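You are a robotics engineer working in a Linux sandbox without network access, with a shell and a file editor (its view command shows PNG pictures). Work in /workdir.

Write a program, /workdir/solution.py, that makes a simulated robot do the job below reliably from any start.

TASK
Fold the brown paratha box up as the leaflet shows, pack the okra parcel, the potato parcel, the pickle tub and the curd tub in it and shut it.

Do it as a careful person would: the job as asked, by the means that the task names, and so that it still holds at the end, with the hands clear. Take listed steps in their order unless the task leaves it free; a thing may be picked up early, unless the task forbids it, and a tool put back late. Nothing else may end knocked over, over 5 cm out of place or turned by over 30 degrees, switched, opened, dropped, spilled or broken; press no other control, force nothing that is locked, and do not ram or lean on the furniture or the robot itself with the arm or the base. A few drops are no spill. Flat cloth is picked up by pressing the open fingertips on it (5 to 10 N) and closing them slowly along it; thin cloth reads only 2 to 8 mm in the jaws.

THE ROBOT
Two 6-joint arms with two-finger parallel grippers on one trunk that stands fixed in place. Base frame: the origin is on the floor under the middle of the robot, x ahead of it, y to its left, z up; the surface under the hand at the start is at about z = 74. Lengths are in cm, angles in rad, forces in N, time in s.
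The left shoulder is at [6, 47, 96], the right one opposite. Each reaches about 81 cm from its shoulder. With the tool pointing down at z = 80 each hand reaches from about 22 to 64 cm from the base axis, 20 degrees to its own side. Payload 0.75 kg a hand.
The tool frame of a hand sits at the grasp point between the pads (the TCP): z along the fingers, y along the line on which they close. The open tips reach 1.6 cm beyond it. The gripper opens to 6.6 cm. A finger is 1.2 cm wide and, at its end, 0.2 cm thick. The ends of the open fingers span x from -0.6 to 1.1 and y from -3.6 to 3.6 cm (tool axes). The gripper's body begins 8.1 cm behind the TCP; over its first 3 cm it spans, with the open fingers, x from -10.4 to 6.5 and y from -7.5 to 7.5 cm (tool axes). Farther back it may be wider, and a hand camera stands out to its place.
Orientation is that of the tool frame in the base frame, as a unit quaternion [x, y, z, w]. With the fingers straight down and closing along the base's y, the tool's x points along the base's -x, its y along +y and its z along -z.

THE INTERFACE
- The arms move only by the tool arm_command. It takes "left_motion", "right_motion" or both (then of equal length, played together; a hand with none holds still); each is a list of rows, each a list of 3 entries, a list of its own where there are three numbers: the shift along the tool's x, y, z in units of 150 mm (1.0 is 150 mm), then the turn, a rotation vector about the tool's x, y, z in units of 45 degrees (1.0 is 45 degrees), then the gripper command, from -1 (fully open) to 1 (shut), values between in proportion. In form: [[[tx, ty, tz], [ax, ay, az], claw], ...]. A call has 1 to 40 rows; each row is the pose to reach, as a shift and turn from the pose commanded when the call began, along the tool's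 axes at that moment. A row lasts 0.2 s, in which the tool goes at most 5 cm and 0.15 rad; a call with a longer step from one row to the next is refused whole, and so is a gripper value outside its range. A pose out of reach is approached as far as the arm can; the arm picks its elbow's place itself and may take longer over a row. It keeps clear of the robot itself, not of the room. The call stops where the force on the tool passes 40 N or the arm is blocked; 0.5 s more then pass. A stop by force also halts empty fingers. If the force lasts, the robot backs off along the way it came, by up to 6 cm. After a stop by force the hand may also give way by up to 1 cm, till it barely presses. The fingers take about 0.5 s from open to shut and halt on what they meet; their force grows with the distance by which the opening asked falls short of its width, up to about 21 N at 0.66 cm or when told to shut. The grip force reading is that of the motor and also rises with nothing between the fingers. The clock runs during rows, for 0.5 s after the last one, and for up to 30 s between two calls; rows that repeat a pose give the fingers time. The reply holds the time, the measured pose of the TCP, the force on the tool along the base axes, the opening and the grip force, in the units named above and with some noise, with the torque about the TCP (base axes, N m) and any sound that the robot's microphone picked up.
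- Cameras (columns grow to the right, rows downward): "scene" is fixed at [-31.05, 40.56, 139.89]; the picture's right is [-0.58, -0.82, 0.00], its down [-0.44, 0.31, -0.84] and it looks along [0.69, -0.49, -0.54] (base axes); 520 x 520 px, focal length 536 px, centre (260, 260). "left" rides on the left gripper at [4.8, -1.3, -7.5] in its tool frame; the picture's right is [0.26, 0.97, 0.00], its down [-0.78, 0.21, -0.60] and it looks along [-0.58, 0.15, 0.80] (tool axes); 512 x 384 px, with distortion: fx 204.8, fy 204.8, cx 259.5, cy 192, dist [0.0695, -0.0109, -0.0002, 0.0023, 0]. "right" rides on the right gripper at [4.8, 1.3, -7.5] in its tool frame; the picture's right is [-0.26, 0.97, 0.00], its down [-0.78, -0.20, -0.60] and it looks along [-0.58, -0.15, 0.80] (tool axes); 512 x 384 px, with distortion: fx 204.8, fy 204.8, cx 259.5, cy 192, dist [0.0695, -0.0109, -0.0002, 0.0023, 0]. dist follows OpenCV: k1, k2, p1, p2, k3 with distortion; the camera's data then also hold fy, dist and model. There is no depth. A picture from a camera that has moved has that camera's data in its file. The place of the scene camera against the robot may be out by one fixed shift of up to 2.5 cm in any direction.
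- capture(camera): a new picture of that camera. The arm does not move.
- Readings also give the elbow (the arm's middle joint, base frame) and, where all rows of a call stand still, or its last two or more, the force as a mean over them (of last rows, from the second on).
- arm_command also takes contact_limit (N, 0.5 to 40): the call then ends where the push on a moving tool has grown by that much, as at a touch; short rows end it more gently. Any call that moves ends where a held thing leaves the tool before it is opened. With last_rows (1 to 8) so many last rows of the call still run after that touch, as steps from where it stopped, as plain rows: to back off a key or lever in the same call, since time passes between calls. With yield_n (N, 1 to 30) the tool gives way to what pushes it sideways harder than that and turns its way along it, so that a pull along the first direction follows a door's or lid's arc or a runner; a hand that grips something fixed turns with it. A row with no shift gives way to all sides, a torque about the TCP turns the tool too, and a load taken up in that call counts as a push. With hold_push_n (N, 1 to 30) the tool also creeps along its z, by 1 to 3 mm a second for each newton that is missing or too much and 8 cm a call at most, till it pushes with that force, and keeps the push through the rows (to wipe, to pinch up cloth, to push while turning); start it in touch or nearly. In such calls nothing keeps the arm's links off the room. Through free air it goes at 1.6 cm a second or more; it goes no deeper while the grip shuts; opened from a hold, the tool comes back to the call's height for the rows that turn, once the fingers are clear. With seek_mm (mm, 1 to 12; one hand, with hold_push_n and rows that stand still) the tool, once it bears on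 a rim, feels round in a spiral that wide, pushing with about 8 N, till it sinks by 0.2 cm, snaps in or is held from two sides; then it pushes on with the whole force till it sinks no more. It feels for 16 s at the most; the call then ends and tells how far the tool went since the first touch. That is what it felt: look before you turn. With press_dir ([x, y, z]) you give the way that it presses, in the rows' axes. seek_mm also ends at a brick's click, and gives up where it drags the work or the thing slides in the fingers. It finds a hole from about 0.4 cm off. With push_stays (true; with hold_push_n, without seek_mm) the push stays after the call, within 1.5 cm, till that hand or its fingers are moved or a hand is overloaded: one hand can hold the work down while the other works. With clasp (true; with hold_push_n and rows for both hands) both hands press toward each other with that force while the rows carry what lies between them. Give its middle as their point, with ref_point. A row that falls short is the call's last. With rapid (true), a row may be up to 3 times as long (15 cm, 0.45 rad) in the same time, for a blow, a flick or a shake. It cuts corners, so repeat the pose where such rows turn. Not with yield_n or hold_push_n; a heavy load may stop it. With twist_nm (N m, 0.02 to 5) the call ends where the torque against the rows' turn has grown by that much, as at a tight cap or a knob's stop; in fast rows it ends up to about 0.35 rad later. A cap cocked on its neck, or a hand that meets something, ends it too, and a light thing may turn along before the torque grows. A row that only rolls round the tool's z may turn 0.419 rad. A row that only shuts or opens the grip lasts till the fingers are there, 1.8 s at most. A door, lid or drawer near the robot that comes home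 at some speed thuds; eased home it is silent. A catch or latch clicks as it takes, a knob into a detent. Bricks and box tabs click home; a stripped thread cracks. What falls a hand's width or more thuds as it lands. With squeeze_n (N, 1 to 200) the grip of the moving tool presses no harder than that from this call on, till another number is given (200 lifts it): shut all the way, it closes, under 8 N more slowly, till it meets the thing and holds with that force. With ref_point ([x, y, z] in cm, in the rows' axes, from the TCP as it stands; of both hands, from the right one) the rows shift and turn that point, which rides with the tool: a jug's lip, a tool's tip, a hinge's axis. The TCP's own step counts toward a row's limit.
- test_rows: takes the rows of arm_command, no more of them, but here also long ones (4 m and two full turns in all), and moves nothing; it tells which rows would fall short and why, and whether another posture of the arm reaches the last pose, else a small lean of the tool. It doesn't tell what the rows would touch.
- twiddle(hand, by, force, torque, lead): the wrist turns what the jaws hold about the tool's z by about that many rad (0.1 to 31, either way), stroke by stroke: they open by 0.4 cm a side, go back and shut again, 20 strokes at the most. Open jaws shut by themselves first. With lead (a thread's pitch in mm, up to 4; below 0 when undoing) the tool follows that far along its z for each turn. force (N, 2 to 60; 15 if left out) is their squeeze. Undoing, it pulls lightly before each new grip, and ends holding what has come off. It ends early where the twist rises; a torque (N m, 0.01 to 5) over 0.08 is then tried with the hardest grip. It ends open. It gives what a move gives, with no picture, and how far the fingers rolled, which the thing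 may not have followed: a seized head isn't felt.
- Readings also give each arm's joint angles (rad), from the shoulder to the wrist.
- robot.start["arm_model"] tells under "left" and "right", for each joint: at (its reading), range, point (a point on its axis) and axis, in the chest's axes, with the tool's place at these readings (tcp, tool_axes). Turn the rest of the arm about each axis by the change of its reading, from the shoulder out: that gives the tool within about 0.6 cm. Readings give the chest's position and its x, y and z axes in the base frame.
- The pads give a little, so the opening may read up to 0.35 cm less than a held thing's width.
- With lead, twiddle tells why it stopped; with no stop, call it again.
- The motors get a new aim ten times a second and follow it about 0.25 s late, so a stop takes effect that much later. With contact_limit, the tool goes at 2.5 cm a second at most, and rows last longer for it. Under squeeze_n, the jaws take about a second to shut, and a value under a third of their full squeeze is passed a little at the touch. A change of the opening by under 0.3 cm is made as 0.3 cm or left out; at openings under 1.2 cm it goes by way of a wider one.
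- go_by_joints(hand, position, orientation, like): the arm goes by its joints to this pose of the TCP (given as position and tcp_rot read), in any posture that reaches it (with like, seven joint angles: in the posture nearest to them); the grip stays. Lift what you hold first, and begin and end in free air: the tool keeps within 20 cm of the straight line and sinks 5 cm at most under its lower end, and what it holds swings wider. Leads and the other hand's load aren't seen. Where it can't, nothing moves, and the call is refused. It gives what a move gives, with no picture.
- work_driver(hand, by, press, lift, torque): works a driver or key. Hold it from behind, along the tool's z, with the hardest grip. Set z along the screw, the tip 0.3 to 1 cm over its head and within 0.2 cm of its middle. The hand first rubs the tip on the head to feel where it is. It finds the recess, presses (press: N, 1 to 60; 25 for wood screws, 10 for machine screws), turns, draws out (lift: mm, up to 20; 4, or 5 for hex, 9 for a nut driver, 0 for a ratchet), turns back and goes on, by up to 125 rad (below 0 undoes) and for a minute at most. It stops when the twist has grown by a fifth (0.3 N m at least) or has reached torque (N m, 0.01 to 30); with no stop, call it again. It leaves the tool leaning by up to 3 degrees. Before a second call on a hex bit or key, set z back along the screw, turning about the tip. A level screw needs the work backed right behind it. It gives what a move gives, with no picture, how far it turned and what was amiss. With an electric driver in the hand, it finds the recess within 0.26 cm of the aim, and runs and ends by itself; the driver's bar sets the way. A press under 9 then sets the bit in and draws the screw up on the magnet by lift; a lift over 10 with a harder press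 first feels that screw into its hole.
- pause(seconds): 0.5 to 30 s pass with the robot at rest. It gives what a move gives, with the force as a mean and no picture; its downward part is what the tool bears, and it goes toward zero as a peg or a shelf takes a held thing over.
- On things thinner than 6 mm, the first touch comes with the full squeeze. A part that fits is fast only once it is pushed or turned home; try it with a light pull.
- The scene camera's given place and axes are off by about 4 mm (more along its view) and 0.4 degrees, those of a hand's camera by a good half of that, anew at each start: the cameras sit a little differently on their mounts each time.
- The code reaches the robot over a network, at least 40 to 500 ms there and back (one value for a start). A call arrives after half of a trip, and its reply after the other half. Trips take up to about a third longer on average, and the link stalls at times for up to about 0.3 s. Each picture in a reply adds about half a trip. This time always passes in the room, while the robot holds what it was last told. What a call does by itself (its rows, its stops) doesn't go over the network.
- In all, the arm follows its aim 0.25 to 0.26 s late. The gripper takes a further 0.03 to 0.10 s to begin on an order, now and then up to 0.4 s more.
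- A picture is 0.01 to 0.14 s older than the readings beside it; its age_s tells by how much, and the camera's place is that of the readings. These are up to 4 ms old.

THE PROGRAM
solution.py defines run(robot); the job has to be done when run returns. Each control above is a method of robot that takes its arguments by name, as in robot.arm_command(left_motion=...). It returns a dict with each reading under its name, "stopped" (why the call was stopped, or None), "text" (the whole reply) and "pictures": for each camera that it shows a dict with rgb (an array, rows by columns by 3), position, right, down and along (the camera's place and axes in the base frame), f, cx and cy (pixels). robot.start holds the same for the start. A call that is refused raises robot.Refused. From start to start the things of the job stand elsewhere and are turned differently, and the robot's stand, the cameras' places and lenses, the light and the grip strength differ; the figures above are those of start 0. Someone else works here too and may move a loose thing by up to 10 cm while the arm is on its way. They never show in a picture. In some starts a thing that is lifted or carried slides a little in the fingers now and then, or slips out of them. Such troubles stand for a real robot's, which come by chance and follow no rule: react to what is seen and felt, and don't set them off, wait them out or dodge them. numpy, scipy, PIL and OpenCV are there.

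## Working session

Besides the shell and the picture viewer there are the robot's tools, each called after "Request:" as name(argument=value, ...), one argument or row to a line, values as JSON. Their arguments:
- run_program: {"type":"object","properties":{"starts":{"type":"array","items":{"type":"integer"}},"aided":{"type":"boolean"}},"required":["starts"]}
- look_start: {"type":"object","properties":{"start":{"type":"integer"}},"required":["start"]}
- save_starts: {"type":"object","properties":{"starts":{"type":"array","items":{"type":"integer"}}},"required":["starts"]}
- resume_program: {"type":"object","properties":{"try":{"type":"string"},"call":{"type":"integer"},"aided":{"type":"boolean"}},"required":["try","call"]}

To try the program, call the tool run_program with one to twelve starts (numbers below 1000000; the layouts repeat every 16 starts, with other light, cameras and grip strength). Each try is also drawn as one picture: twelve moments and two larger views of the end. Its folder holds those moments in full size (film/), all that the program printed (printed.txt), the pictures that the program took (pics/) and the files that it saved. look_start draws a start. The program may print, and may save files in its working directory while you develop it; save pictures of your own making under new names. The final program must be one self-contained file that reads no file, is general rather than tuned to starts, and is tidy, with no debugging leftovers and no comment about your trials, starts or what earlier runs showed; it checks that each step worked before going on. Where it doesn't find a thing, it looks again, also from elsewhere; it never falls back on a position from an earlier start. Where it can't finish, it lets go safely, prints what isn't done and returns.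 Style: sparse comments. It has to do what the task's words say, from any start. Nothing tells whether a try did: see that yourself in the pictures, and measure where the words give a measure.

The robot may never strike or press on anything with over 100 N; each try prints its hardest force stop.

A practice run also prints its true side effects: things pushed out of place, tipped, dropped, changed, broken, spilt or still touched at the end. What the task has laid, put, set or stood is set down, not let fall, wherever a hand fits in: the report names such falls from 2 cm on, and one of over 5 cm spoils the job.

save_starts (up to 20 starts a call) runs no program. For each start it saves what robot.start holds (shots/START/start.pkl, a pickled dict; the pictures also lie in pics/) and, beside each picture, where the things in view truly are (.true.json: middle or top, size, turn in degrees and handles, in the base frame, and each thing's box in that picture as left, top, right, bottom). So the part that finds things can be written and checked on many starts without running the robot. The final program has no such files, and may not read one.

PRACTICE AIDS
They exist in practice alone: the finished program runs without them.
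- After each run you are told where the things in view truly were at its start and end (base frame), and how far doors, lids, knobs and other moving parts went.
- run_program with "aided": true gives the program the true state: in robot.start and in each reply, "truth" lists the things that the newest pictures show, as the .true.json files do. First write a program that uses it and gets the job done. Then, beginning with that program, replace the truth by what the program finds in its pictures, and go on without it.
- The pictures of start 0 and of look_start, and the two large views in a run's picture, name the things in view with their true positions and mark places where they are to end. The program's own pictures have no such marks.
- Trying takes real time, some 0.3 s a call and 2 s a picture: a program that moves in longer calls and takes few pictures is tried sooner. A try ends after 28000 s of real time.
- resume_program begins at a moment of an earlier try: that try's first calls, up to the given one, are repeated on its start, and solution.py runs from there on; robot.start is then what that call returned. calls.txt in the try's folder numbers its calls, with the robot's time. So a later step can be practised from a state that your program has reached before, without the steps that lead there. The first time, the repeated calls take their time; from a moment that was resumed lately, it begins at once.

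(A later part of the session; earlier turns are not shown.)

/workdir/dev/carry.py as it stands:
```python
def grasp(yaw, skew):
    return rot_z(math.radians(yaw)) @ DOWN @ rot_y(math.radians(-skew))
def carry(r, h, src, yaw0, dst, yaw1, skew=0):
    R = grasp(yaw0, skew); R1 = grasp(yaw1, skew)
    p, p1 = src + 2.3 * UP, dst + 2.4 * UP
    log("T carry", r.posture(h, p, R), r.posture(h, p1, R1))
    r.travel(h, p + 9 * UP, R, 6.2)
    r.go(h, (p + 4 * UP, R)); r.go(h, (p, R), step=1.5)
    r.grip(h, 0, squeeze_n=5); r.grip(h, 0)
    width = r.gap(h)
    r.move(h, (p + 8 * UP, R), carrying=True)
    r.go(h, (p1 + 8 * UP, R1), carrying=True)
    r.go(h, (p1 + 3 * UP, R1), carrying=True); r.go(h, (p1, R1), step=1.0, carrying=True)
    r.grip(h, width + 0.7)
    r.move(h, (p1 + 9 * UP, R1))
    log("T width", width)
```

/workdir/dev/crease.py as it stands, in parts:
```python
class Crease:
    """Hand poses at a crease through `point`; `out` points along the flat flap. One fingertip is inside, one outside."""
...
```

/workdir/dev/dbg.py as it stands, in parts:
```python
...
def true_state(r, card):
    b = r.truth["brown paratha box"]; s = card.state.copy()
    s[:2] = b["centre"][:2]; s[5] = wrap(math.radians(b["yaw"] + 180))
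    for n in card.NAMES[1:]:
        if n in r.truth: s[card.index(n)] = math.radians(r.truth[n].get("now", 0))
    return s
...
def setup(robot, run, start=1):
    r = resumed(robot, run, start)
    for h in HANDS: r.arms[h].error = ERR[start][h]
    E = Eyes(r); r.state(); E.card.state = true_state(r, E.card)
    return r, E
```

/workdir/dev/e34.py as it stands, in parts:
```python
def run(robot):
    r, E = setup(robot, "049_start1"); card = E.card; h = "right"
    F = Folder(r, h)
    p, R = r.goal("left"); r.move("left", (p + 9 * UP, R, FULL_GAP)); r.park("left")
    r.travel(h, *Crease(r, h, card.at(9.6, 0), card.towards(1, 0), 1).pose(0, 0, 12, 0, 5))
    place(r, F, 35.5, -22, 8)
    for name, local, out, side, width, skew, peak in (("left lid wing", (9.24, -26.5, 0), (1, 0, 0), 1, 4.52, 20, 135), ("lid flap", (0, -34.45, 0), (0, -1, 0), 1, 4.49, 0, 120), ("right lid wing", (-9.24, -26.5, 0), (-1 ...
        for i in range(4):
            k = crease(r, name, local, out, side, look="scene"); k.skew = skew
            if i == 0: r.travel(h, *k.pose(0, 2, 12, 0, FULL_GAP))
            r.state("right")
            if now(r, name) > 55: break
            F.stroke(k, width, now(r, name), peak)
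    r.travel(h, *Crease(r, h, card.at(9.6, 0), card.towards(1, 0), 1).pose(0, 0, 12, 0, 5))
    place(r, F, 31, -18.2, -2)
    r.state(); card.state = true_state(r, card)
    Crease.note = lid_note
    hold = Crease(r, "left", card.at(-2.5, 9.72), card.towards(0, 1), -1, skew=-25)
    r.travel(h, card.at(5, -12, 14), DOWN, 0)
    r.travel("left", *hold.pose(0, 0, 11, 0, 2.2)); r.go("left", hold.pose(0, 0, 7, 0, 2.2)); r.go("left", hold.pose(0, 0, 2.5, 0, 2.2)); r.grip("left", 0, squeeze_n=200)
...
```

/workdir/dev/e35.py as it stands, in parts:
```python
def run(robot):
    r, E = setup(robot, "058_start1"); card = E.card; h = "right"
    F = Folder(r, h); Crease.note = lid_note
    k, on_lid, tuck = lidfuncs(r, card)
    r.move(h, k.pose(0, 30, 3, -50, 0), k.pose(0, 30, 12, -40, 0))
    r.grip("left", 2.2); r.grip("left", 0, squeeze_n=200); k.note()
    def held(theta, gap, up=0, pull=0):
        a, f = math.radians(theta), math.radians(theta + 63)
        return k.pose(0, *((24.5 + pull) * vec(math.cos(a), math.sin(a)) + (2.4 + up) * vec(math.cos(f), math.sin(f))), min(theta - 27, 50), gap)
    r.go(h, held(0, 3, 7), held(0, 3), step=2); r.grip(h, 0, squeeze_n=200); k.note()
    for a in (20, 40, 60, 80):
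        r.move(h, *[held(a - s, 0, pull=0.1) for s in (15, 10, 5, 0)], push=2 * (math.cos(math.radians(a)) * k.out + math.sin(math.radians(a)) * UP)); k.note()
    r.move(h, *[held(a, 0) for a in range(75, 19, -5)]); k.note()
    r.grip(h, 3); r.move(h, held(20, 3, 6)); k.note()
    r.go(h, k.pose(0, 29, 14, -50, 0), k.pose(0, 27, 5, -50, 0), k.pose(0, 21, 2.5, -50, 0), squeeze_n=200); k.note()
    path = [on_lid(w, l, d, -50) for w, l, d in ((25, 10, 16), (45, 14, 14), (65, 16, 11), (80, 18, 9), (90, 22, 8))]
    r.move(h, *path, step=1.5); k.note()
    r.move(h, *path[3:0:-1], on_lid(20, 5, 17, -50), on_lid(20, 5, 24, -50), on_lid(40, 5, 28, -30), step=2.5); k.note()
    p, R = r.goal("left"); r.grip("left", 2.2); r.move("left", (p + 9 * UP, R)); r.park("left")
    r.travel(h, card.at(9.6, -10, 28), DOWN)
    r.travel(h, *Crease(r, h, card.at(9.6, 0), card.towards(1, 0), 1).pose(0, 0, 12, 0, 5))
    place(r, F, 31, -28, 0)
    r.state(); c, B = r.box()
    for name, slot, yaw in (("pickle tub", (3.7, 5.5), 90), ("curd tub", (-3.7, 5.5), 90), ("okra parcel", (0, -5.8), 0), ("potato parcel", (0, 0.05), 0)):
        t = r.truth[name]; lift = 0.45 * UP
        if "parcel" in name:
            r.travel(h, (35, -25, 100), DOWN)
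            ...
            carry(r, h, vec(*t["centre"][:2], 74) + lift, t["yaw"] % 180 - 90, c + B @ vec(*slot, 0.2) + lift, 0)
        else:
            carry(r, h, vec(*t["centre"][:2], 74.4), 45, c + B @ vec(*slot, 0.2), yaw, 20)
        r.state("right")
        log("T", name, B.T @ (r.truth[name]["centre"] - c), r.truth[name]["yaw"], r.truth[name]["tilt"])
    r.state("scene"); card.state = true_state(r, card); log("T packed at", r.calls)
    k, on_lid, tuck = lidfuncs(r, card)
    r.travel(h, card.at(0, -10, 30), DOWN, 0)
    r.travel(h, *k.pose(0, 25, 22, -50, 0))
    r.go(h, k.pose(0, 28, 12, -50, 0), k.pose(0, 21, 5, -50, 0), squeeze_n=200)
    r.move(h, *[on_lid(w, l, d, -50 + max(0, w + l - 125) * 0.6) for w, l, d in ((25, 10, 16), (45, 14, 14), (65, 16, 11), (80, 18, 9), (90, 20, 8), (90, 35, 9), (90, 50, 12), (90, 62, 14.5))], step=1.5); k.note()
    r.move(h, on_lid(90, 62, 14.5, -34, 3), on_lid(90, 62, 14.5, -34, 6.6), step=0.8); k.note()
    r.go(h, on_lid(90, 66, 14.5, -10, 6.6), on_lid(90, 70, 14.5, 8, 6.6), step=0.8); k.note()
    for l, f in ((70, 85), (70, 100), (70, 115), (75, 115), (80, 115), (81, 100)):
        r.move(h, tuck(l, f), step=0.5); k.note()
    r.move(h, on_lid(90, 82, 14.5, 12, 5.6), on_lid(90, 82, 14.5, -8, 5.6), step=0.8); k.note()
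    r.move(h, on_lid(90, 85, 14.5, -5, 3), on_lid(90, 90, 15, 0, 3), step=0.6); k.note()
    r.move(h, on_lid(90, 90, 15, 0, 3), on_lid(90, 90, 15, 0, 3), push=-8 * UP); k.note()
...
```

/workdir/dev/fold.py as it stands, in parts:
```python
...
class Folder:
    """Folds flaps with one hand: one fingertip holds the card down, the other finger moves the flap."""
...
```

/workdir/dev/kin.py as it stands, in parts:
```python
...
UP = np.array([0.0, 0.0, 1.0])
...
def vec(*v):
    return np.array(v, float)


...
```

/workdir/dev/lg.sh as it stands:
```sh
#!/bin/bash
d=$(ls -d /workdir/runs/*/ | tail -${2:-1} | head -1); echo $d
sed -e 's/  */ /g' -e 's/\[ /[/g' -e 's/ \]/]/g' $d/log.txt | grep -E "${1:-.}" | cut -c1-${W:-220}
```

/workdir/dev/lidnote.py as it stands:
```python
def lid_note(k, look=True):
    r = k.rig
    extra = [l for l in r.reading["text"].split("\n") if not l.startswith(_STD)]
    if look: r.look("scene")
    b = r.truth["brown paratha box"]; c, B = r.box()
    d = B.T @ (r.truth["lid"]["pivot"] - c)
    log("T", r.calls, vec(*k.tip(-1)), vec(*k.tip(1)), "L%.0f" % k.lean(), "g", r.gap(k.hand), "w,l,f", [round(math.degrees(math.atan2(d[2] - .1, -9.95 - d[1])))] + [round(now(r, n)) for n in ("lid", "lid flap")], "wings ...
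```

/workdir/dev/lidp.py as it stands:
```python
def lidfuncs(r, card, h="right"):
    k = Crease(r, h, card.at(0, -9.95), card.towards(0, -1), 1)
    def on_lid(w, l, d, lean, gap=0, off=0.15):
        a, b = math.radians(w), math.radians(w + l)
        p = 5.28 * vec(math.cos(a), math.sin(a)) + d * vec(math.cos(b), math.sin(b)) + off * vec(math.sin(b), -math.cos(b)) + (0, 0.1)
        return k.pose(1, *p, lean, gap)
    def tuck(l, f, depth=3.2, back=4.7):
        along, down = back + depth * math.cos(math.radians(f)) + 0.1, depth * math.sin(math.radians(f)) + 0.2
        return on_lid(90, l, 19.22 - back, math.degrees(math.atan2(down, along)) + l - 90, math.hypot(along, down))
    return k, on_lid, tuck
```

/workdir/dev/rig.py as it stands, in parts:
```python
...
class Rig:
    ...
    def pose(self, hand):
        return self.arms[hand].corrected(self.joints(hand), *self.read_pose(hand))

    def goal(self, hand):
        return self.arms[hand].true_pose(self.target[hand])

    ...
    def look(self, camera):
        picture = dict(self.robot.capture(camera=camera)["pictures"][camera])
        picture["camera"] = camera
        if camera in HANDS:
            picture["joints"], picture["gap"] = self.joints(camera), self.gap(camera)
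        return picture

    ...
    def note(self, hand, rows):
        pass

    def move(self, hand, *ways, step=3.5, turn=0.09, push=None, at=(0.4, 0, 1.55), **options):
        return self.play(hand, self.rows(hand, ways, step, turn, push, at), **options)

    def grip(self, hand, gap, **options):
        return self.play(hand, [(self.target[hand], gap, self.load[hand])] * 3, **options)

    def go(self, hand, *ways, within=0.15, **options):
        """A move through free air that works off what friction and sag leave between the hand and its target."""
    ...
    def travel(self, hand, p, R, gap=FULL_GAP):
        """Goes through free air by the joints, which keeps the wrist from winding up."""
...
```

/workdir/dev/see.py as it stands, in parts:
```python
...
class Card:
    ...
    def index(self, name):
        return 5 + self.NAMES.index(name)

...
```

```bash
cd /workdir; W=200 dev/lg.sh 'w,l,f|stroke|stopp|reach|heard|^T [a-z]* [tpa]' | tail -40; tail -1 runs/059_start1/calls.txt
```

```text
/workdir/runs/059_start1/
T 589 [29.97 12.27] [29.97 12.27] L-40 g 0.0 w,l,f [0, 0, 63] wings,ears [74, 71, 88, 90] [3 -3 -2] [31.1, -18.6] 178.0 
T 593 [25.7 2.06] [25.79 2.02] L-27 g 0.1 w,l,f [1, 0, 62] wings,ears [74, 71, 88, 90] [-2 0 10] [31.1, -18.6] 178.0 
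T 595 [23.72 10.93] [23.77 10.92] L-7 g 0.06 w,l,f [22, 8, 63] wings,ears [74, 71, 88, 90] [3 1 -4] [31.0, -18.8] 177.0 2
T 597 [18.9 18.71] [18.99 18.73] L14 g 0.1 w,l,f [41, 12, 63] wings,ears [74, 71, 88, 90] [0 0 -5] [31.2, -18.8] 178.0 4
T 599 [11.51 23.97] [11.6 24.03] L34 g 0.1 w,l,f [56, 12, 62] wings,ears [74, 71, 88, 90] [-4 -1 -2] [31.5, -18.7] 178.0 3
T 601 [2.6 26.56] [2.67 26.64] L51 g 0.1 w,l,f [75, 11, 58] wings,ears [74, 71, 88, 90] [-3 -4 -1] [31.5, -18.7] 178.0 3
T 603 [23.64 10.88] [23.7 10.88] L-6 g 0.06 w,l,f [24, -1, 65] wings,ears [74, 71, 88, 90] [-1 -1 2] [31.1, -18.7] 178.0 1
T 606 [23.15 17.07] [26.11 16.75] L-6 g 2.98 w,l,f [19, -2, 64] wings,ears [74, 71, 88, 90] [1 0 -3] [31.1, -18.7] 178.0 1
T 608 [20.97 2.48] [20.97 2.48] L-50 g 0.0 w,l,f [21, -1, 63] wings,ears [74, 71, 88, 90] [1 0 2] [31.1, -18.6] 178.0 1
T 610 [-2.58 13.17] [-2.58 13.17] L-49 g 0.0 w,l,f [90, 20, 63] wings,ears [74, 71, 90, 90] [-3 -2 2] [31.4, -18.6] 178.0 1
T 612 [24.41 23.25] [24.41 23.25] L-29 g 0.0 w,l,f [26, 3, 63] wings,ears [74, 71, 89, 90] [1 1 -2] [31.3, -18.6] 178.0 1
T pickle tub [3.4 5.6 1.6] 177.0 0
T curd tub [-3.7 5.5 1.6] 179.0 0
T okra parcel [-0.1 -5.7 1.4] 90.0 0
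T potato parcel [-0.3 0. 1.4] 91.0 0
T packed at 742
T 749 [-12.45 13.99] [-12.45 13.99] L-35 g 0.0 w,l,f [91, 38, 63] wings,ears [69, 69, 102, 100] [-6 -8 15] [31.7, -22.4] -179.0 
T 751 [-17.98 17.2] [-12.59 13.51] L-34 g 6.53 w,l,f [91, 38, 63] wings,ears [68, 68, 93, 94] [1 -1 -4] [31.5, -19.2] 179.0 
752 t1089.0 r 9 at [32.79 -21.64 91.14] err [1.49 -0.75 5.59] [23.1 -4.1 -1.7] F [-1.1 -1.5 0.9] gap 6.56 0.1 stopped in row 6 (right hand): the force on the tool passed its limit at 40 N (the reading
T 753 [-19.89 16.48] [-13.56 14.76] L-15 g 6.56 w,l,f [92, 39, 63] wings,ears [59, 59, 104, 104] [-1 -2 1] [32.5, -17.5] 179.0 stopped in row 6 (right hand): the force on the tool passed its limit at 
T 755 [-19.61 9.44] [-13.85 10.82] L13 g 5.92 w,l,f [92, 64, 62] wings,ears [17, 17, 106, 106] [-1 -3 2] [32.5, -17.5] 179.0 
T 757 [-18.87 9.16] [-13.83 10.82] L18 g 5.31 w,l,f [92, 64, 62] wings,ears [18, 18, 105, 105] [-3 -2 1] [32.5, -17.5] 179.0 
T 759 [-18.07 9.11] [-13.8 10.84] L22 g 4.61 w,l,f [92, 62, 62] wings,ears [20, 20, 103, 102] [-3 -4 1] [32.5, -17.5] 179.0 
T 761 [-18.41 7.51] [-14.3 9.61] L27 g 4.61 w,l,f [92, 73, 62] wings,ears [9, 9, 106, 106] [-2 -3 2] [32.5, -17.5] 179.0 
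T 763 [-18.53 6.68] [-14.74 9.06] L32 g 4.48 w,l,f [92, 80, 62] wings,ears [3, 3, 106, 106] [-4 -5 14] [32.5, -17.5] 179.0 
T 765 [-18.71 6.17] [-14.27 8.71] L30 g 5.12 w,l,f [92, 83, 62] wings,ears [-1, -1, 107, 107] [-3 -4 15] [32.6, -17.4] 179.0 
T 767 [-19.92 8.38] [-14.5 7.64] L-8 g 5.47 w,l,f [91, 70, 54] wings,ears [14, 14, 93, 93] [3 3 -2] [32.7, -16.8] 179.0 
T 769 [-18.02 5.85] [-15.08 5.86] L0 g 2.94 w,l,f [91, 85, 54] wings,ears [-4, -4, 93, 93] [-3 -5 7] [32.7, -16.8] 179.0 
T 771 [-18.07 5.67] [-15.09 5.69] L0 g 2.98 w,l,f [91, 86, 54] wings,ears [-6, -6, 93, 93] [-1 -2 11] [32.7, -16.8] 179.0 
T 773 [-17.97 15.51] [-14.99 15.54] L1 g 2.98 w,l,f [68, 63, 50] wings,ears [20, 18, 89, 90] [0 0 -4] [32.7, -16.8] 179.0 
T 775 [-17.97 15.51] [-14.99 15.54] L1 g 2.98 w,l,f [68, 63, 50] wings,ears [20, 18, 89, 90] [0 0 -4] [32.7, -16.8] 179.0 
791 1130.4 s capture
```

```bash
cd /workdir/dev; python3 - <<'EOF'
a=open('e34.py').read(); b=open('e35.py').read()
a=a.replace("1, 4.52, 20, 135)","1, 4.52, 20, 168)").replace("-1, 4.52, 0, 135)","-1, 4.52, 0, 168)").replace("> 55: break","> (55 if 'flap' in name else 86): break")
a=a[:a.index("    def held(")]
b=b[b.index("    def held("):]
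b=b.replace("for a in (20, 40, 60, 80):","for a in (20, 40, 60, 75):").replace("pull=0.1) for s in (15, 10, 5, 0)], push=2 * (math.cos(math.radians(a)) * k.out + math.sin(math.radians(a)) * UP))","pull=-0.1) for s in (15, 10, 5, 0)])").replace("range(75, 19, -5)","range(70, 19, -5)").replace("r.go(h, held(0, 3, 7), held(0, 3), step=2)","r.travel(h, *held(0, 3, 9)); r.go(h, held(0, 3), step=2)")
open('e36.py','w').write(a+b)
EOF
./mk.sh kin.py rig.py see.py eyes.py crease.py fold.py dbg.py lidnote.py lidp.py carry.py e36.py
```

```text
(no output)
```

Request:
resume_program(
  try="049_start1",
  call=432,
  aided=true,
)

```text
start 1: the program ran to its end; ended at 1156 s after 378 calls; force stops 0; side effects: none; picture: runs/060_start1/film.png
truly, at the start (base frame, cm): brown paratha box middle [32.5, -30.1, 74.1], turned -174.0 degrees; okra parcel middle [46.1, 9.1, 75.6], turned 133.0 degrees; brown paratha box inside top [32.5, -30.2, 74.2], turned -174.0 degrees; potato parcel middle [41.4, 14.1, 75.6], turned 135.0 degrees; pickle tub middle [37.4, 0.5, 75.8], turned 134.0 degrees; curd tub middle [32.4, 5.7, 75.8], turned 134.0 degrees; brown paratha box left side middle [44.7, -28.9, 74.1], turned to 0.0 degrees (shut 90.0, open 0.0); brown paratha box front wall middle [31.2, -17.6, 74.1], turned to -0.0 degrees (shut 90.0, open 0.0); brown paratha box left front ear middle [43.3, -16.3, 74.1], turned to -0.0 degrees (shut 90.0, open 0.0); brown paratha box wall top middle [30.9, -14.8, 74.1], turned to -0.0 degrees (shut 90.0, open 0.0); brown paratha box inner wall middle [30.6, -12.0, 74.1], turned to -0.0 degrees (shut 90.0, open 0.0); brown paratha box back wall middle [33.8, -42.6, 74.1], turned to -0.0 degrees (shut 90.0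, open 0.0); brown paratha box right side middle [20.4, -31.4, 74.1], turned to 0.0 degrees (shut 90.0, open 0.0); brown paratha box left back ear middle [45.9, -41.3, 74.1], turned to 0.0 degrees (shut 90.0, open 0.0); order tray middle [40.3, 8.3, 74.6], turned 134.0 degrees; leaflet middle [65.2, -33.4, 87.3], turned -88.0 degrees
truly, at the end (base frame, cm): brown paratha box middle [30.8, -27.7, 74.1], turned 180.0 degrees; okra parcel middle [30.8, -33.6, 75.4], turned 90.0 degrees; brown paratha box inside top [30.8, -27.9, 74.2], turned 180.0 degrees; potato parcel middle [30.7, -27.8, 75.4], turned 90.0 degrees; pickle tub middle [34.3, -22.1, 75.6], turned 178.0 degrees; curd tub middle [27.1, -22.0, 75.6], turned -178.0 degrees; brown paratha box wall top middle [30.9, -18.0, 79.3], turned to 84.0 degrees (shut 90.0, open 0.0); brown paratha box inner wall middle [30.9, -18.3, 76.8], turned to 95.2 degrees (shut 90.0, open 0.0); brown paratha box front wall middle [30.9, -17.8, 76.7], turned to 89.5 degrees (shut 90.0, open 0.0); brown paratha box left side middle [40.4, -27.8, 76.7], turned to 89.9 degrees (shut 90.0, open 0.0); brown paratha box right side middle [21.2, -27.7, 76.7], turned to 89.1 degrees (shut 90.0, open 0.0); brown paratha box left back ear middle [37.6, -37.6, 76.7], turned to 88.8 degrees (shut 90.0, open 0.0); brown paratha box right back ear middle [23.9, -37.5, 76.7], turned to 89.3 degrees (shut 90.0, open 0.0); brown paratha box back wall middle [30.8, -40.2, 74.7], turned to 13.9 degrees (shut 90.0, open 0.0); brown paratha box lid middle [30.7, -52.4, 75.7], turned to -11.8 degrees (shut 90.0, open 0.0); brown paratha box left lid wing middle [40.0, -52.7, 77.8], turned to 87.9 degrees (shut 90.0, open 0.0)
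truly, parts that move: brown paratha box left side turns from 90 (shut) to 0 (open) degrees: 0 at the start, 0 to 90 on the way, 89.9 at the end; brown paratha box front wall turns from 90 (shut) to 0 (open) degrees: -0 at the start, -0 to 90.4 on the way, 89.5 at the end; brown paratha box left front ear turns from 90 (shut) to 0 (open) degrees: -0 at the start, -0 to 90 on the way, 89.6 at the end; brown paratha box wall top turns from 90 (shut) to 0 (open) degrees: -0 at the start, -0 to 88.6 on the way, 84 at the end; brown paratha box inner wall turns from 90 (shut) to 0 (open) degrees: -0 at the start, -0 to 95.2 on the way, 95.2 at the end; brown paratha box back wall turns from 90 (shut) to 0 (open) degrees: -0 at the start, -1.1 to 83.7 on the way, 13.9 at the end; brown paratha box right side turns from 90 (shut) to 0 (open) degrees: 0 at the start, 0 to 89.3 on the way, 89.1 at the end; brown paratha box left back ear turns from 90 (shut) to 0 (open) degrees: 0 at the start, 0 to 172 on the way, 88.8 at the end
```

```bash
cd /workdir; W=170 dev/lg.sh 'w,l,f|stroke|stopp|reach|heard|^T [a-z]* [tpa]' | tail -40; tail -1 runs/060_start1/calls.txt
```

```text
/workdir/runs/060_start1/
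stroke 0.4 inside 1.4 to 63.400000000000006
stroke 24.8 inside 2.3 to 168.8
stroke 1.3 inside 1.8 to 67.3
stroke 29.4 inside 2.5 to 119.4
stroke 1.1 inside 1.9 to 67.1
stroke 0.5 inside 1.8 to 66.5
stroke 28.9 inside 2.6 to 166.9
T 605 [1.56 9.02] [1.56 9.02] L-0 g 0.0 w,l,f [0, 0, 65] wings,ears [88, 92, 89, 78] [0 1 -3] [30.8, -18.2] 178.0 
T 610 [1.78 9.04] [1.78 9.04] L0 g 0.0 w,l,f [0, 0, 65] wings,ears [88, 92, 89, 89] [0 -1 -3] [30.7, -18.2] 178.0 
T 615 [25.64 2.06] [25.69 2.03] L-27 g 0.06 w,l,f [0, 0, 62] wings,ears [88, 92, 89, 89] [0 1 0] [30.7, -18.2] 178.0 
T 617 [23.42 10.85] [23.48 10.85] L-7 g 0.06 w,l,f [18, 8, 62] wings,ears [88, 92, 89, 89] [2 1 -3] [30.6, -18.4] 178.0 1
T 619 [18.53 18.23] [18.63 18.25] L14 g 0.1 w,l,f [36, 12, 62] wings,ears [88, 92, 89, 89] [0 1 -4] [30.7, -18.4] 178.0 2
T 621 [11.26 23.59] [11.35 23.65] L34 g 0.1 w,l,f [55, 12, 62] wings,ears [88, 92, 89, 89] [-3 -3 -2] [30.7, -18.4] 178.0 2
T 623 [4.71 25.77] [4.78 25.85] L49 g 0.1 w,l,f [69, 11, 61] wings,ears [88, 92, 89, 89] [-2 -3 -2] [30.8, -18.4] 178.0 2
T 625 [23.54 10.88] [23.6 10.88] L-6 g 0.06 w,l,f [24, -1, 64] wings,ears [88, 92, 89, 89] [0 0 2] [30.7, -18.4] 178.0 1
T 628 [23.18 17.06] [26.14 16.74] L-6 g 2.98 w,l,f [12, -2, 64] wings,ears [88, 92, 89, 89] [1 0 -2] [30.7, -18.4] 178.0 
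T 631 [20.84 2.43] [20.84 2.43] L-50 g 0.0 w,l,f [65, -70, 68] wings,ears [88, 92, 89, 89] [2 -5 -3] [31.3, -17.8] 177.0 
T 633 [-2.92 13.] [-2.92 13.] L-50 g 0.0 w,l,f [83, 30, 66] wings,ears [88, 92, 89, 89] [-3 -2 2] [31.2, -17.9] 177.0 
T 635 [23.85 23.07] [23.85 23.07] L-30 g 0.0 w,l,f [84, 30, 66] wings,ears [88, 92, 89, 89] [0 -2 -2] [31.2, -18.0] 177.0 
T pickle tub [3.5 5.6 1.6] 178.0 0
T curd tub [-3.8 5.8 1.6] -178.0 0
T okra parcel [0. -5.8 1.4] 90.0 0
T potato parcel [-0.1 -0. 1.4] 90.0 0
T packed at 762
T 769 [-12.62 13.06] [-12.62 13.06] L-34 g 0.0 w,l,f [14, -12, 64] wings,ears [88, 92, 89, 89] [-3 -2 0] [30.8, -27.8] 180.0 
T 771 [-18.1 16.85] [-12.7 13.18] L-34 g 6.53 w,l,f [14, -12, 64] wings,ears [88, 92, 89, 89] [1 1 -2] [30.8, -27.8] 180.0 
T 774 [-20.15 9.57] [-13.68 10.45] L8 g 6.53 w,l,f [14, -12, 64] wings,ears [88, 92, 89, 89] [0 0 2] [30.8, -27.8] 180.0 
T 776 [-19.36 8.98] [-13.62 10.42] L14 g 5.92 w,l,f [14, -12, 64] wings,ears [88, 92, 89, 89] [-3 -3 0] [30.8, -27.8] 180.0 
T 778 [-18.62 8.78] [-13.55 10.47] L18 g 5.34 w,l,f [14, -12, 64] wings,ears [88, 92, 89, 89] [-2 -4 0] [30.8, -27.8] 180.0 
T 780 [-17.78 8.69] [-13.5 10.46] L22 g 4.64 w,l,f [14, -12, 64] wings,ears [88, 92, 89, 89] [-2 -4 0] [30.8, -27.8] 180.0 
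T 782 [-18.04 7.19] [-13.91 9.31] L27 g 4.64 w,l,f [14, -12, 64] wings,ears [88, 92, 89, 89] [-3 -4 0] [30.8, -27.8] 180.0 
T 784 [-18.17 5.54] [-14.24 8.02] L32 g 4.64 w,l,f [14, -12, 64] wings,ears [88, 92, 89, 89] [-2 -4 1] [30.8, -27.8] 180.0 
T 786 [-18.81 4.84] [-14.19 7.46] L30 g 5.31 w,l,f [14, -12, 64] wings,ears [88, 92, 89, 89] [2 4 0] [30.8, -27.7] 180.0 
T 788 [-19.8 8.16] [-14.23 7.37] L-8 g 5.63 w,l,f [13, -12, 64] wings,ears [88, 92, 89, 89] [3 3 -1] [30.8, -27.7] 180.0 
T 790 [-17.95 5.48] [-14.91 5.49] L0 g 3.04 w,l,f [13, -12, 64] wings,ears [88, 92, 89, 89] [-2 -2 0] [30.8, -27.7] 180.0 
T 792 [-17.78 5.02] [-14.74 5.06] L1 g 3.04 w,l,f [13, -12, 64] wings,ears [88, 92, 89, 89] [0 0 1] [30.8, -27.7] 180.0 
T 794 [-17.87 15.19] [-14.83 15.21] L0 g 3.04 w,l,f [13, -12, 64] wings,ears [88, 92, 89, 89] [1 0 -3] [30.8, -27.7] 180.0 
T 796 [-17.87 15.19] [-14.83 15.21] L0 g 3.04 w,l,f [13, -12, 64] wings,ears [88, 92, 89, 89] [1 0 -3] [30.8, -27.7] 180.0 
810 1156.0 s capture
```

```bash
cd /workdir/dev; python3 - <<'EOF'
b=open('e36.py').read()
head='''def run(robot):
    r, E = setup(robot, "060_start1"); card = E.card; h = "right"
    F = Folder(r, h); Crease.note = lid_note
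    k, on_lid, tuck = lidfuncs(r, card)
    def held(theta, gap, up=0, pull=0):
        a, f = math.radians(theta), math.radians(theta + min(63, 63 + 72 - theta))
        return k.pose(0, *((24.5 + pull) * vec(math.cos(a), math.sin(a)) + (2.4 + up) * vec(math.cos(f), math.sin(f))), min(theta - 27, 45), gap)
    for a in (85, 95, 103):
        r.move(h, *[held(a - s, 0, pull=-0.2) for s in (5, 0)]); k.note()
    r.move(h, *[held(a, 0, pull=-0.2) for a in range(95, 29, -5)]); k.note()
    r.grip(h, 3); r.move(h, held(30, 3, 6)); k.note()
'''
b=b[b.index('    p, R = r.goal("left"); r.grip("left", 2.2)'):]
b=b.replace("r.go(h, k.pose(0, 28, 12, -50, 0), k.pose(0, 21, 5, -50, 0), squeeze_n=200)","r.go(h, k.pose(0, 30, 14, -50, 0), k.pose(0, 29, 3, -50, 0), k.pose(0, 21, 1.5, -50, 0), squeeze_n=200); k.note()").replace("k.pose(0, 25, 22, -50, 0)","k.pose(0, 28, 24, -50, 0)")
open('e37.py','w').write(head+b)
EOF
./mk.sh kin.py rig.py see.py eyes.py crease.py fold.py dbg.py lidnote.py lidp.py carry.py e37.py; sed -n 634,640p ../runs/060_start1/calls.txt;  grep -E '^62[1-4] ' ../runs/060_start1/log.txt | cut -c1-60
```

```text
634 898.0 s arm_command
635 898.2 s capture
636 899.8 s arm_command
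637 900.0 s capture
638 902.9 s arm_command
639 903.1 s capture
640 904.7 s arm_command
622 t899.8 r 4 at [ 30.89 -31.74 100.84] err [ 0.25 -0.21  0
624 t902.9 r 11 at [ 30.   -51.89  86.42] err [ 0.06 -0.25  
```

Request:
resume_program(
  try="060_start1",
  call=637,
  aided=true,
)

```text
start 1: the program ran to its end; ended at 1148 s after 174 calls; force stops 0; side effects: none; picture: runs/061_start1/film.png
truly, at the start (base frame, cm): brown paratha box middle [32.5, -30.1, 74.1], turned -174.0 degrees; okra parcel middle [46.1, 9.1, 75.6], turned 133.0 degrees; brown paratha box inside top [32.5, -30.2, 74.2], turned -174.0 degrees; potato parcel middle [41.4, 14.1, 75.6], turned 135.0 degrees; pickle tub middle [37.4, 0.5, 75.8], turned 134.0 degrees; curd tub middle [32.4, 5.7, 75.8], turned 134.0 degrees; brown paratha box left side middle [44.7, -28.9, 74.1], turned to 0.0 degrees (shut 90.0, open 0.0); brown paratha box front wall middle [31.2, -17.6, 74.1], turned to -0.0 degrees (shut 90.0, open 0.0); brown paratha box left front ear middle [43.3, -16.3, 74.1], turned to -0.0 degrees (shut 90.0, open 0.0); brown paratha box wall top middle [30.9, -14.8, 74.1], turned to -0.0 degrees (shut 90.0, open 0.0); brown paratha box inner wall middle [30.6, -12.0, 74.1], turned to -0.0 degrees (shut 90.0, open 0.0); brown paratha box back wall middle [33.8, -42.6, 74.1], turned to -0.0 degrees (shut 90.0, open 0.0); brown paratha box right side middle [20.4, -31.4, 74.1], turned to 0.0 degrees (shut 90.0, open 0.0); brown paratha box left back ear middle [45.9, -41.3, 74.1], turned to 0.0 degrees (shut 90.0, open 0.0); order tray middle [40.3, 8.3, 74.6], turned 134.0 degrees; leaflet middle [65.2, -33.4, 87.3], turned -88.0 degrees
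truly, at the end (base frame, cm): brown paratha box middle [31.3, -24.5, 74.1], turned 179.0 degrees; okra parcel middle [31.2, -30.5, 75.4], turned 89.0 degrees; brown paratha box inside top [31.3, -24.6, 74.2], turned 179.0 degrees; potato parcel middle [31.2, -24.6, 75.4], turned 90.0 degrees; pickle tub middle [34.9, -19.2, 75.6], turned 177.0 degrees; curd tub middle [27.5, -19.2, 75.6], turned 177.0 degrees; brown paratha box lid flap middle [31.4, -16.1, 89.0], turned to 28.4 degrees (shut 90.0, open 0.0); brown paratha box lid middle [31.3, -26.6, 84.1], turned to 64.9 degrees (shut 90.0, open 0.0); brown paratha box right lid wing middle [22.1, -25.1, 82.5], turned to 91.6 degrees (shut 90.0, open 0.0); brown paratha box wall top middle [31.5, -14.7, 79.3], turned to 84.0 degrees (shut 90.0, open 0.0); brown paratha box inner wall middle [31.4, -15.0, 76.8], turned to 95.2 degrees (shut 90.0, open 0.0); brown paratha box front wall middle [31.5, -14.5, 76.7], turned to 89.5 degrees (shut 90.0, open 0.0); brown paratha box right side middle [21.7, -24.3, 76.7], turned to 89.1 degrees (shut 90.0, open 0.0); brown paratha box left side middle [40.9, -24.6, 76.7], turned to 89.9 degrees (shut 90.0, open 0.0); brown paratha box back wall middle [31.2, -34.7, 76.7], turned to 84.9 degrees (shut 90.0, open 0.0); order tray middle [40.3, 8.4, 74.6], turned 134.0 degrees
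truly, parts that move: brown paratha box left side turns from 90 (shut) to 0 (open) degrees: 0 at the start, 0 to 90 on the way, 89.9 at the end; brown paratha box front wall turns from 90 (shut) to 0 (open) degrees: -0 at the start, -0 to 90.4 on the way, 89.5 at the end; brown paratha box left front ear turns from 90 (shut) to 0 (open) degrees: -0 at the start, -0 to 90 on the way, 89.6 at the end; brown paratha box wall top turns from 90 (shut) to 0 (open) degrees: -0 at the start, -0 to 88.6 on the way, 84 at the end; brown paratha box inner wall turns from 90 (shut) to 0 (open) degrees: -0 at the start, -0 to 95.2 on the way, 95.2 at the end; brown paratha box back wall turns from 90 (shut) to 0 (open) degrees: -0 at the start, -1.1 to 90.5 on the way, 84.9 at the end; brown paratha box right side turns from 90 (shut) to 0 (open) degrees: 0 at the start, 0 to 89.3 on the way, 89.1 at the end; brown paratha box left back ear turns from 90 (shut) to 0 (open) degrees: 0 at the start, 0 to 172 on the way, 90 at the end
```

```bash
cd /workdir; W=170 dev/lg.sh 'w,l,f|stroke|stopp|reach|heard|^T [a-z]* [tpa]' | tail -40; tail -1 runs/061_start1/calls.txt
```

```text
/workdir/runs/061_start1/
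T 625 [0.64 26.47] [0.71 26.54] L46 g 0.1 w,l,f [78, 10, 49] wings,ears [88, 92, 89, 89] [-4 -4 -2] [30.8, -18.4] 178.0 2
T 627 [-3.61 26.44] [-3.54 26.51] L46 g 0.1 w,l,f [86, 10, 40] wings,ears [88, 92, 89, 89] [-3 -5 -1] [30.9, -18.3] 178.0 2
T 629 [-6.95 25.87] [-6.88 25.94] L46 g 0.1 w,l,f [91, 13, 31] wings,ears [88, 92, 89, 89] [-5 -5 -1] [30.9, -18.3] 178.0 2
T 631 [21.19 14.62] [21.25 14.63] L4 g 0.06 w,l,f [32, 0, 64] wings,ears [88, 92, 89, 90] [0 1 1] [30.8, -18.3] 178.0 1
T 634 [19.85 20.77] [22.82 20.96] L4 g 2.98 w,l,f [20, -2, 64] wings,ears [88, 92, 89, 89] [0 0 -2] [30.8, -18.3] 178.0 
T pickle tub [3.5 5.5 1.6] 177.0 0
T curd tub [-3.8 5.4 1.6] 178.0 0
T okra parcel [0. -5.9 1.4] 90.0 0
T potato parcel [-0.1 -0. 1.4] 90.0 0
T packed at 762
T 767 [20.93 1.41] [20.93 1.41] L-50 g 0.0 w,l,f [20, -2, 70] wings,ears [88, 92, 89, 89] [2 -2 -3] [31.0, -27.9] 180.0 
T 769 [-12.31 12.95] [-12.31 12.95] L-34 g 0.0 w,l,f [91, 51, 65] wings,ears [88, 92, 90, 90] [-4 -4 1] [31.2, -25.1] 179.0 
T 771 [-17.8 16.59] [-12.34 12.95] L-34 g 6.56 w,l,f [91, 53, 65] wings,ears [88, 92, 90, 90] [0 0 -3] [31.2, -25.1] 179.0 
T 774 [-20.21 9.67] [-13.71 10.57] L8 g 6.56 w,l,f [91, 76, 65] wings,ears [88, 92, 90, 90] [0 1 2] [31.2, -25.1] 179.0 
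T 776 [-19.51 9.15] [-13.66 10.57] L14 g 6.02 w,l,f [91, 77, 65] wings,ears [88, 92, 90, 90] [-3 -3 0] [31.2, -25.1] 179.0 
T 778 [-18.71 8.93] [-13.66 10.6] L18 g 5.31 w,l,f [89, 78, 65] wings,ears [88, 92, 90, 90] [-2 -3 1] [31.2, -25.1] 179.0 
T 780 [-17.9 8.81] [-13.62 10.53] L22 g 4.61 w,l,f [89, 78, 65] wings,ears [88, 92, 90, 90] [-2 -4 1] [31.2, -25.1] 179.0 
T 782 [-18.03 7.25] [-13.91 9.33] L27 g 4.61 w,l,f [91, 83, 65] wings,ears [88, 92, 90, 90] [-3 -5 1] [31.2, -25.1] 179.0 
T 784 [-18.14 5.85] [-14.28 8.25] L32 g 4.54 w,l,f [91, 88, 30] wings,ears [88, 92, 90, 90] [-3 -5 5] [31.2, -25.1] 179.0 
T 786 [-18.61 5.57] [-14.06 8.14] L29 g 5.22 w,l,f [91, 89, 6] wings,ears [88, 92, 90, 90] [0 0 8] [31.3, -24.7] 179.0 
T 788 [-19.74 8.19] [-14.26 7.44] L-8 g 5.54 w,l,f [88, 82, 29] wings,ears [88, 92, 90, 90] [3 3 -2] [31.3, -24.5] 179.0 
T 790 [-17.87 5.7] [-14.86 5.69] L-0 g 3.01 w,l,f [91, 88, 19] wings,ears [88, 92, 90, 90] [-2 -5 5] [31.3, -24.5] 179.0 
T 792 [-17.87 5.54] [-14.86 5.55] L0 g 3.01 w,l,f [91, 89, 7] wings,ears [88, 92, 90, 90] [-2 -2 11] [31.3, -24.5] 179.0 
T 794 [-17.88 15.32] [-14.87 15.33] L0 g 3.01 w,l,f [85, 65, 28] wings,ears [88, 92, 90, 89] [1 0 -3] [31.3, -24.5] 179.0 
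T 796 [-17.88 15.32] [-14.87 15.33] L0 g 3.01 w,l,f [85, 65, 28] wings,ears [88, 92, 90, 89] [1 0 -3] [31.3, -24.5] 179.0 
811 1147.5 s capture
```

```bash
cd /workdir/dev; cat > e38.py <<'EOF'
def run(robot):
    r, E = setup(robot, "061_start1"); card = E.card; h = "right"
    F = Folder(r, h); Crease.note = lid_note
    k, on_lid, tuck = lidfuncs(r, card); k.note()
    r.move(h, on_lid(90, 62, 14.5, -34, 0), on_lid(90, 62, 14.5, -34, 3), on_lid(90, 62, 14.5, -34, 6.6), step=0.8); k.note()
    card.state = true_state(r, card); k, on_lid, tuck = lidfuncs(r, card)
    r.go(h, on_lid(90, 62, 14.5, -34, 6.6)); r.look("right", "lid62")
    r.go(h, on_lid(90, 66, 14.5, -10, 6.6), on_lid(90, 70, 14.5, 5, 6.6), step=0.8); k.note()
    for l, f in ((70, 75), (70, 90), (70, 105), (70, 113), (75, 113), (80, 113), (81, 100)):
        r.move(h, tuck(l, f), step=0.5); k.note()
    r.move(h, on_lid(90, 82, 14.5, 12, 5.6), on_lid(90, 82, 14.5, -8, 5.6), step=0.8); k.note()
    r.move(h, on_lid(90, 85, 14.5, -5, 3), on_lid(90, 90, 15, 0, 3), step=0.6); k.note()
    r.move(h, on_lid(90, 90, 15, 0, 3), on_lid(90, 90, 15, 0, 3), push=-8 * UP); k.note()
    r.move(h, on_lid(90, 90, 15, 0, 3, 2), on_lid(90, 90, 15, 0, 3, 10), step=1); k.note()
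    r.robot.pause(seconds=20); k.note()
EOF
./mk.sh kin.py rig.py see.py eyes.py crease.py fold.py dbg.py lidnote.py lidp.py carry.py e38.py; sed -n 781,786p ../runs/061_start1/calls.txt;  grep -E '^76[6-9] ' ../runs/061_start1/log.txt | cut -c1-60
```

```text
781 1095.2 s arm_command
782 1095.3 s capture
783 1102.5 s arm_command
784 1102.7 s capture
785 1104.5 s arm_command
786 1104.6 s capture
766 t1095.2 r 1 at [ 31.32 -59.98  76.39] err [-0.08  0.06 -
768 t1102.5 r 32 at [ 31.83 -26.4   88.25] err [ 0.43 -0.42 
```

Request:
resume_program(
  try="061_start1",
  call=784,
  aided=true,
)

```text
start 1: the program ran to its end; ended at 1155 s after 36 calls; force stops 0; side effects: none; picture: runs/062_start1/film.png
truly, at the start (base frame, cm): brown paratha box middle [32.5, -30.1, 74.1], turned -174.0 degrees; okra parcel middle [46.1, 9.1, 75.6], turned 133.0 degrees; brown paratha box inside top [32.5, -30.2, 74.2], turned -174.0 degrees; potato parcel middle [41.4, 14.1, 75.6], turned 135.0 degrees; pickle tub middle [37.4, 0.5, 75.8], turned 134.0 degrees; curd tub middle [32.4, 5.7, 75.8], turned 134.0 degrees; brown paratha box left side middle [44.7, -28.9, 74.1], turned to 0.0 degrees (shut 90.0, open 0.0); brown paratha box front wall middle [31.2, -17.6, 74.1], turned to -0.0 degrees (shut 90.0, open 0.0); brown paratha box left front ear middle [43.3, -16.3, 74.1], turned to -0.0 degrees (shut 90.0, open 0.0); brown paratha box wall top middle [30.9, -14.8, 74.1], turned to -0.0 degrees (shut 90.0, open 0.0); brown paratha box inner wall middle [30.6, -12.0, 74.1], turned to -0.0 degrees (shut 90.0, open 0.0); brown paratha box back wall middle [33.8, -42.6, 74.1], turned to -0.0 degrees (shut 90.0, open 0.0); brown paratha box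 right side middle [20.4, -31.4, 74.1], turned to 0.0 degrees (shut 90.0, open 0.0); brown paratha box left back ear middle [45.9, -41.3, 74.1], turned to 0.0 degrees (shut 90.0, open 0.0); order tray middle [40.3, 8.3, 74.6], turned 134.0 degrees; leaflet middle [65.2, -33.4, 87.3], turned -88.0 degrees
truly, at the end (base frame, cm): brown paratha box middle [31.2, -25.1, 74.1], turned 179.0 degrees; brown paratha box inside top [31.2, -25.2, 74.2], turned 179.0 degrees; curd tub middle [27.4, -19.7, 75.6], turned 177.0 degrees; brown paratha box wall top middle [31.3, -15.3, 79.3], turned to 84.0 degrees (shut 90.0, open 0.0); brown paratha box lid middle [31.2, -25.6, 79.1], turned to 93.4 degrees (shut 90.0, open 0.0); brown paratha box inner wall middle [31.3, -15.6, 76.8], turned to 95.1 degrees (shut 90.0, open 0.0); brown paratha box lid flap middle [31.3, -16.0, 76.7], turned to 86.5 degrees (shut 90.0, open 0.0); brown paratha box front wall middle [31.3, -15.1, 76.7], turned to 89.5 degrees (shut 90.0, open 0.0); brown paratha box left side middle [40.8, -25.2, 76.7], turned to 89.9 degrees (shut 90.0, open 0.0); brown paratha box right lid wing middle [22.0, -25.1, 77.0], turned to 91.2 degrees (shut 90.0, open 0.0); brown paratha box right side middle [21.5, -24.9, 76.7], turned to 89.4 degrees (shut 90.0, open 0.0); brown paratha box back wall middle [31.0, -35.1, 76.7], turned to 87.8 degrees (shut 90.0, open 0.0); order tray middle [40.3, 8.4, 74.6], turned 134.0 degrees; leaflet middle [65.2, -33.4, 87.3], turned -88.0 degrees; tiffin handle middle [59.6, 58.5, 76.4], turned -90.0 degrees
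truly, parts that move: brown paratha box left side turns from 90 (shut) to 0 (open) degrees: 0 at the start, 0 to 90 on the way, 89.9 at the end; brown paratha box front wall turns from 90 (shut) to 0 (open) degrees: -0 at the start, -0 to 90.4 on the way, 89.5 at the end; brown paratha box left front ear turns from 90 (shut) to 0 (open) degrees: -0 at the start, -0 to -0 on the way, -0 at the end; brown paratha box wall top turns from 90 (shut) to 0 (open) degrees: -0 at the start, -0 to 87.8 on the way, 84 at the end; brown paratha box inner wall turns from 90 (shut) to 0 (open) degrees: -0 at the start, -0 to 95.1 on the way, 95.1 at the end; brown paratha box back wall turns from 90 (shut) to 0 (open) degrees: -0 at the start, -0 to 90.5 on the way, 87.8 at the end; brown paratha box right side turns from 90 (shut) to 0 (open) degrees: 0 at the start, 0 to 89.4 on the way, 89.4 at the end; brown paratha box left back ear turns from 90 (shut) to 0 (open) degrees: 0 at the start, 0 to 90 on the way, 90 at the end
```

```bash
cd /workdir; W=170 dev/lg.sh 'w,l,f|stroke|stopp|reach|heard|^T [a-z]* [tpa]' | tail -40; tail -1 runs/062_start1/calls.txt
```

```text
/workdir/runs/062_start1/
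T 770 [-9.5 12.95] [-9.5 12.95] L-34 g 0.0 w,l,f [91, 51, 65] wings,ears [88, 92, 90, 89] [-3 -1 1] [31.2, -25.1] 179.0 taken
T 772 [-17.75 16.63] [-12.37 12.99] L-34 g 6.5 w,l,f [91, 58, 65] wings,ears [88, 92, 90, 89] [0 0 -4] [31.2, -25.1] 179.0 
T 780 [-20.12 9.74] [-13.65 10.33] L5 g 6.5 w,l,f [91, 70, 68] wings,ears [88, 92, 90, 89] [0 0 -1] [31.2, -25.1] 179.0 
T 782 [-19.93 9.29] [-13.54 10.47] L11 g 6.5 w,l,f [88, 71, 74] wings,ears [88, 92, 90, 89] [-2 -3 0] [31.2, -25.1] 179.0 
T 784 [-19.23 8.9] [-13.66 10.45] L16 g 5.79 w,l,f [86, 74, 84] wings,ears [88, 92, 90, 89] [-3 -3 0] [31.2, -25.1] 179.0 
T 786 [-18.54 8.75] [-13.72 10.46] L20 g 5.12 w,l,f [86, 74, 97] wings,ears [88, 92, 90, 89] [-2 -3 2] [31.2, -25.1] 179.0 
T 788 [-18.12 8.77] [-13.71 10.5] L21 g 4.74 w,l,f [86, 74, 106] wings,ears [88, 92, 90, 89] [-1 -2 1] [31.2, -25.1] 179.0 
T 790 [-18.3 7.17] [-14.06 9.29] L27 g 4.74 w,l,f [87, 79, 107] wings,ears [88, 91, 90, 89] [-2 -3 2] [31.2, -25.2] 179.0 
T 792 [-18.39 5.56] [-14.36 8.05] L32 g 4.74 w,l,f [87, 83, 108] wings,ears [88, 91, 90, 89] [-2 -3 1] [31.2, -25.2] 179.0 
T 794 [-18.95 5.06] [-14.35 7.66] L29 g 5.28 w,l,f [87, 84, 97] wings,ears [88, 91, 90, 89] [2 4 3] [31.2, -25.2] 179.0 
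T 796 [-19.72 8.01] [-14.18 7.24] L-8 g 5.6 w,l,f [87, 85, 92] wings,ears [88, 91, 90, 89] [3 4 -1] [31.2, -25.1] 179.0 
T 798 [-17.84 5.48] [-14.86 5.5] L0 g 2.98 w,l,f [88, 92, 88] wings,ears [88, 91, 90, 89] [-3 -4 1] [31.2, -25.1] 179.0 
T 800 [-17.76 4.98] [-14.78 5.03] L1 g 2.98 w,l,f [88, 93, 86] wings,ears [88, 91, 90, 89] [0 0 3] [31.2, -25.1] 179.0 
T 802 [-17.79 15.16] [-14.81 15.2] L1 g 2.98 w,l,f [88, 93, 86] wings,ears [88, 91, 90, 89] [1 1 -3] [31.2, -25.1] 179.0 
T 804 [-17.79 15.16] [-14.81 15.2] L1 g 2.98 w,l,f [88, 93, 86] wings,ears [88, 91, 90, 89] [1 1 -3] [31.2, -25.1] 179.0 
820 1154.5 s capture
```

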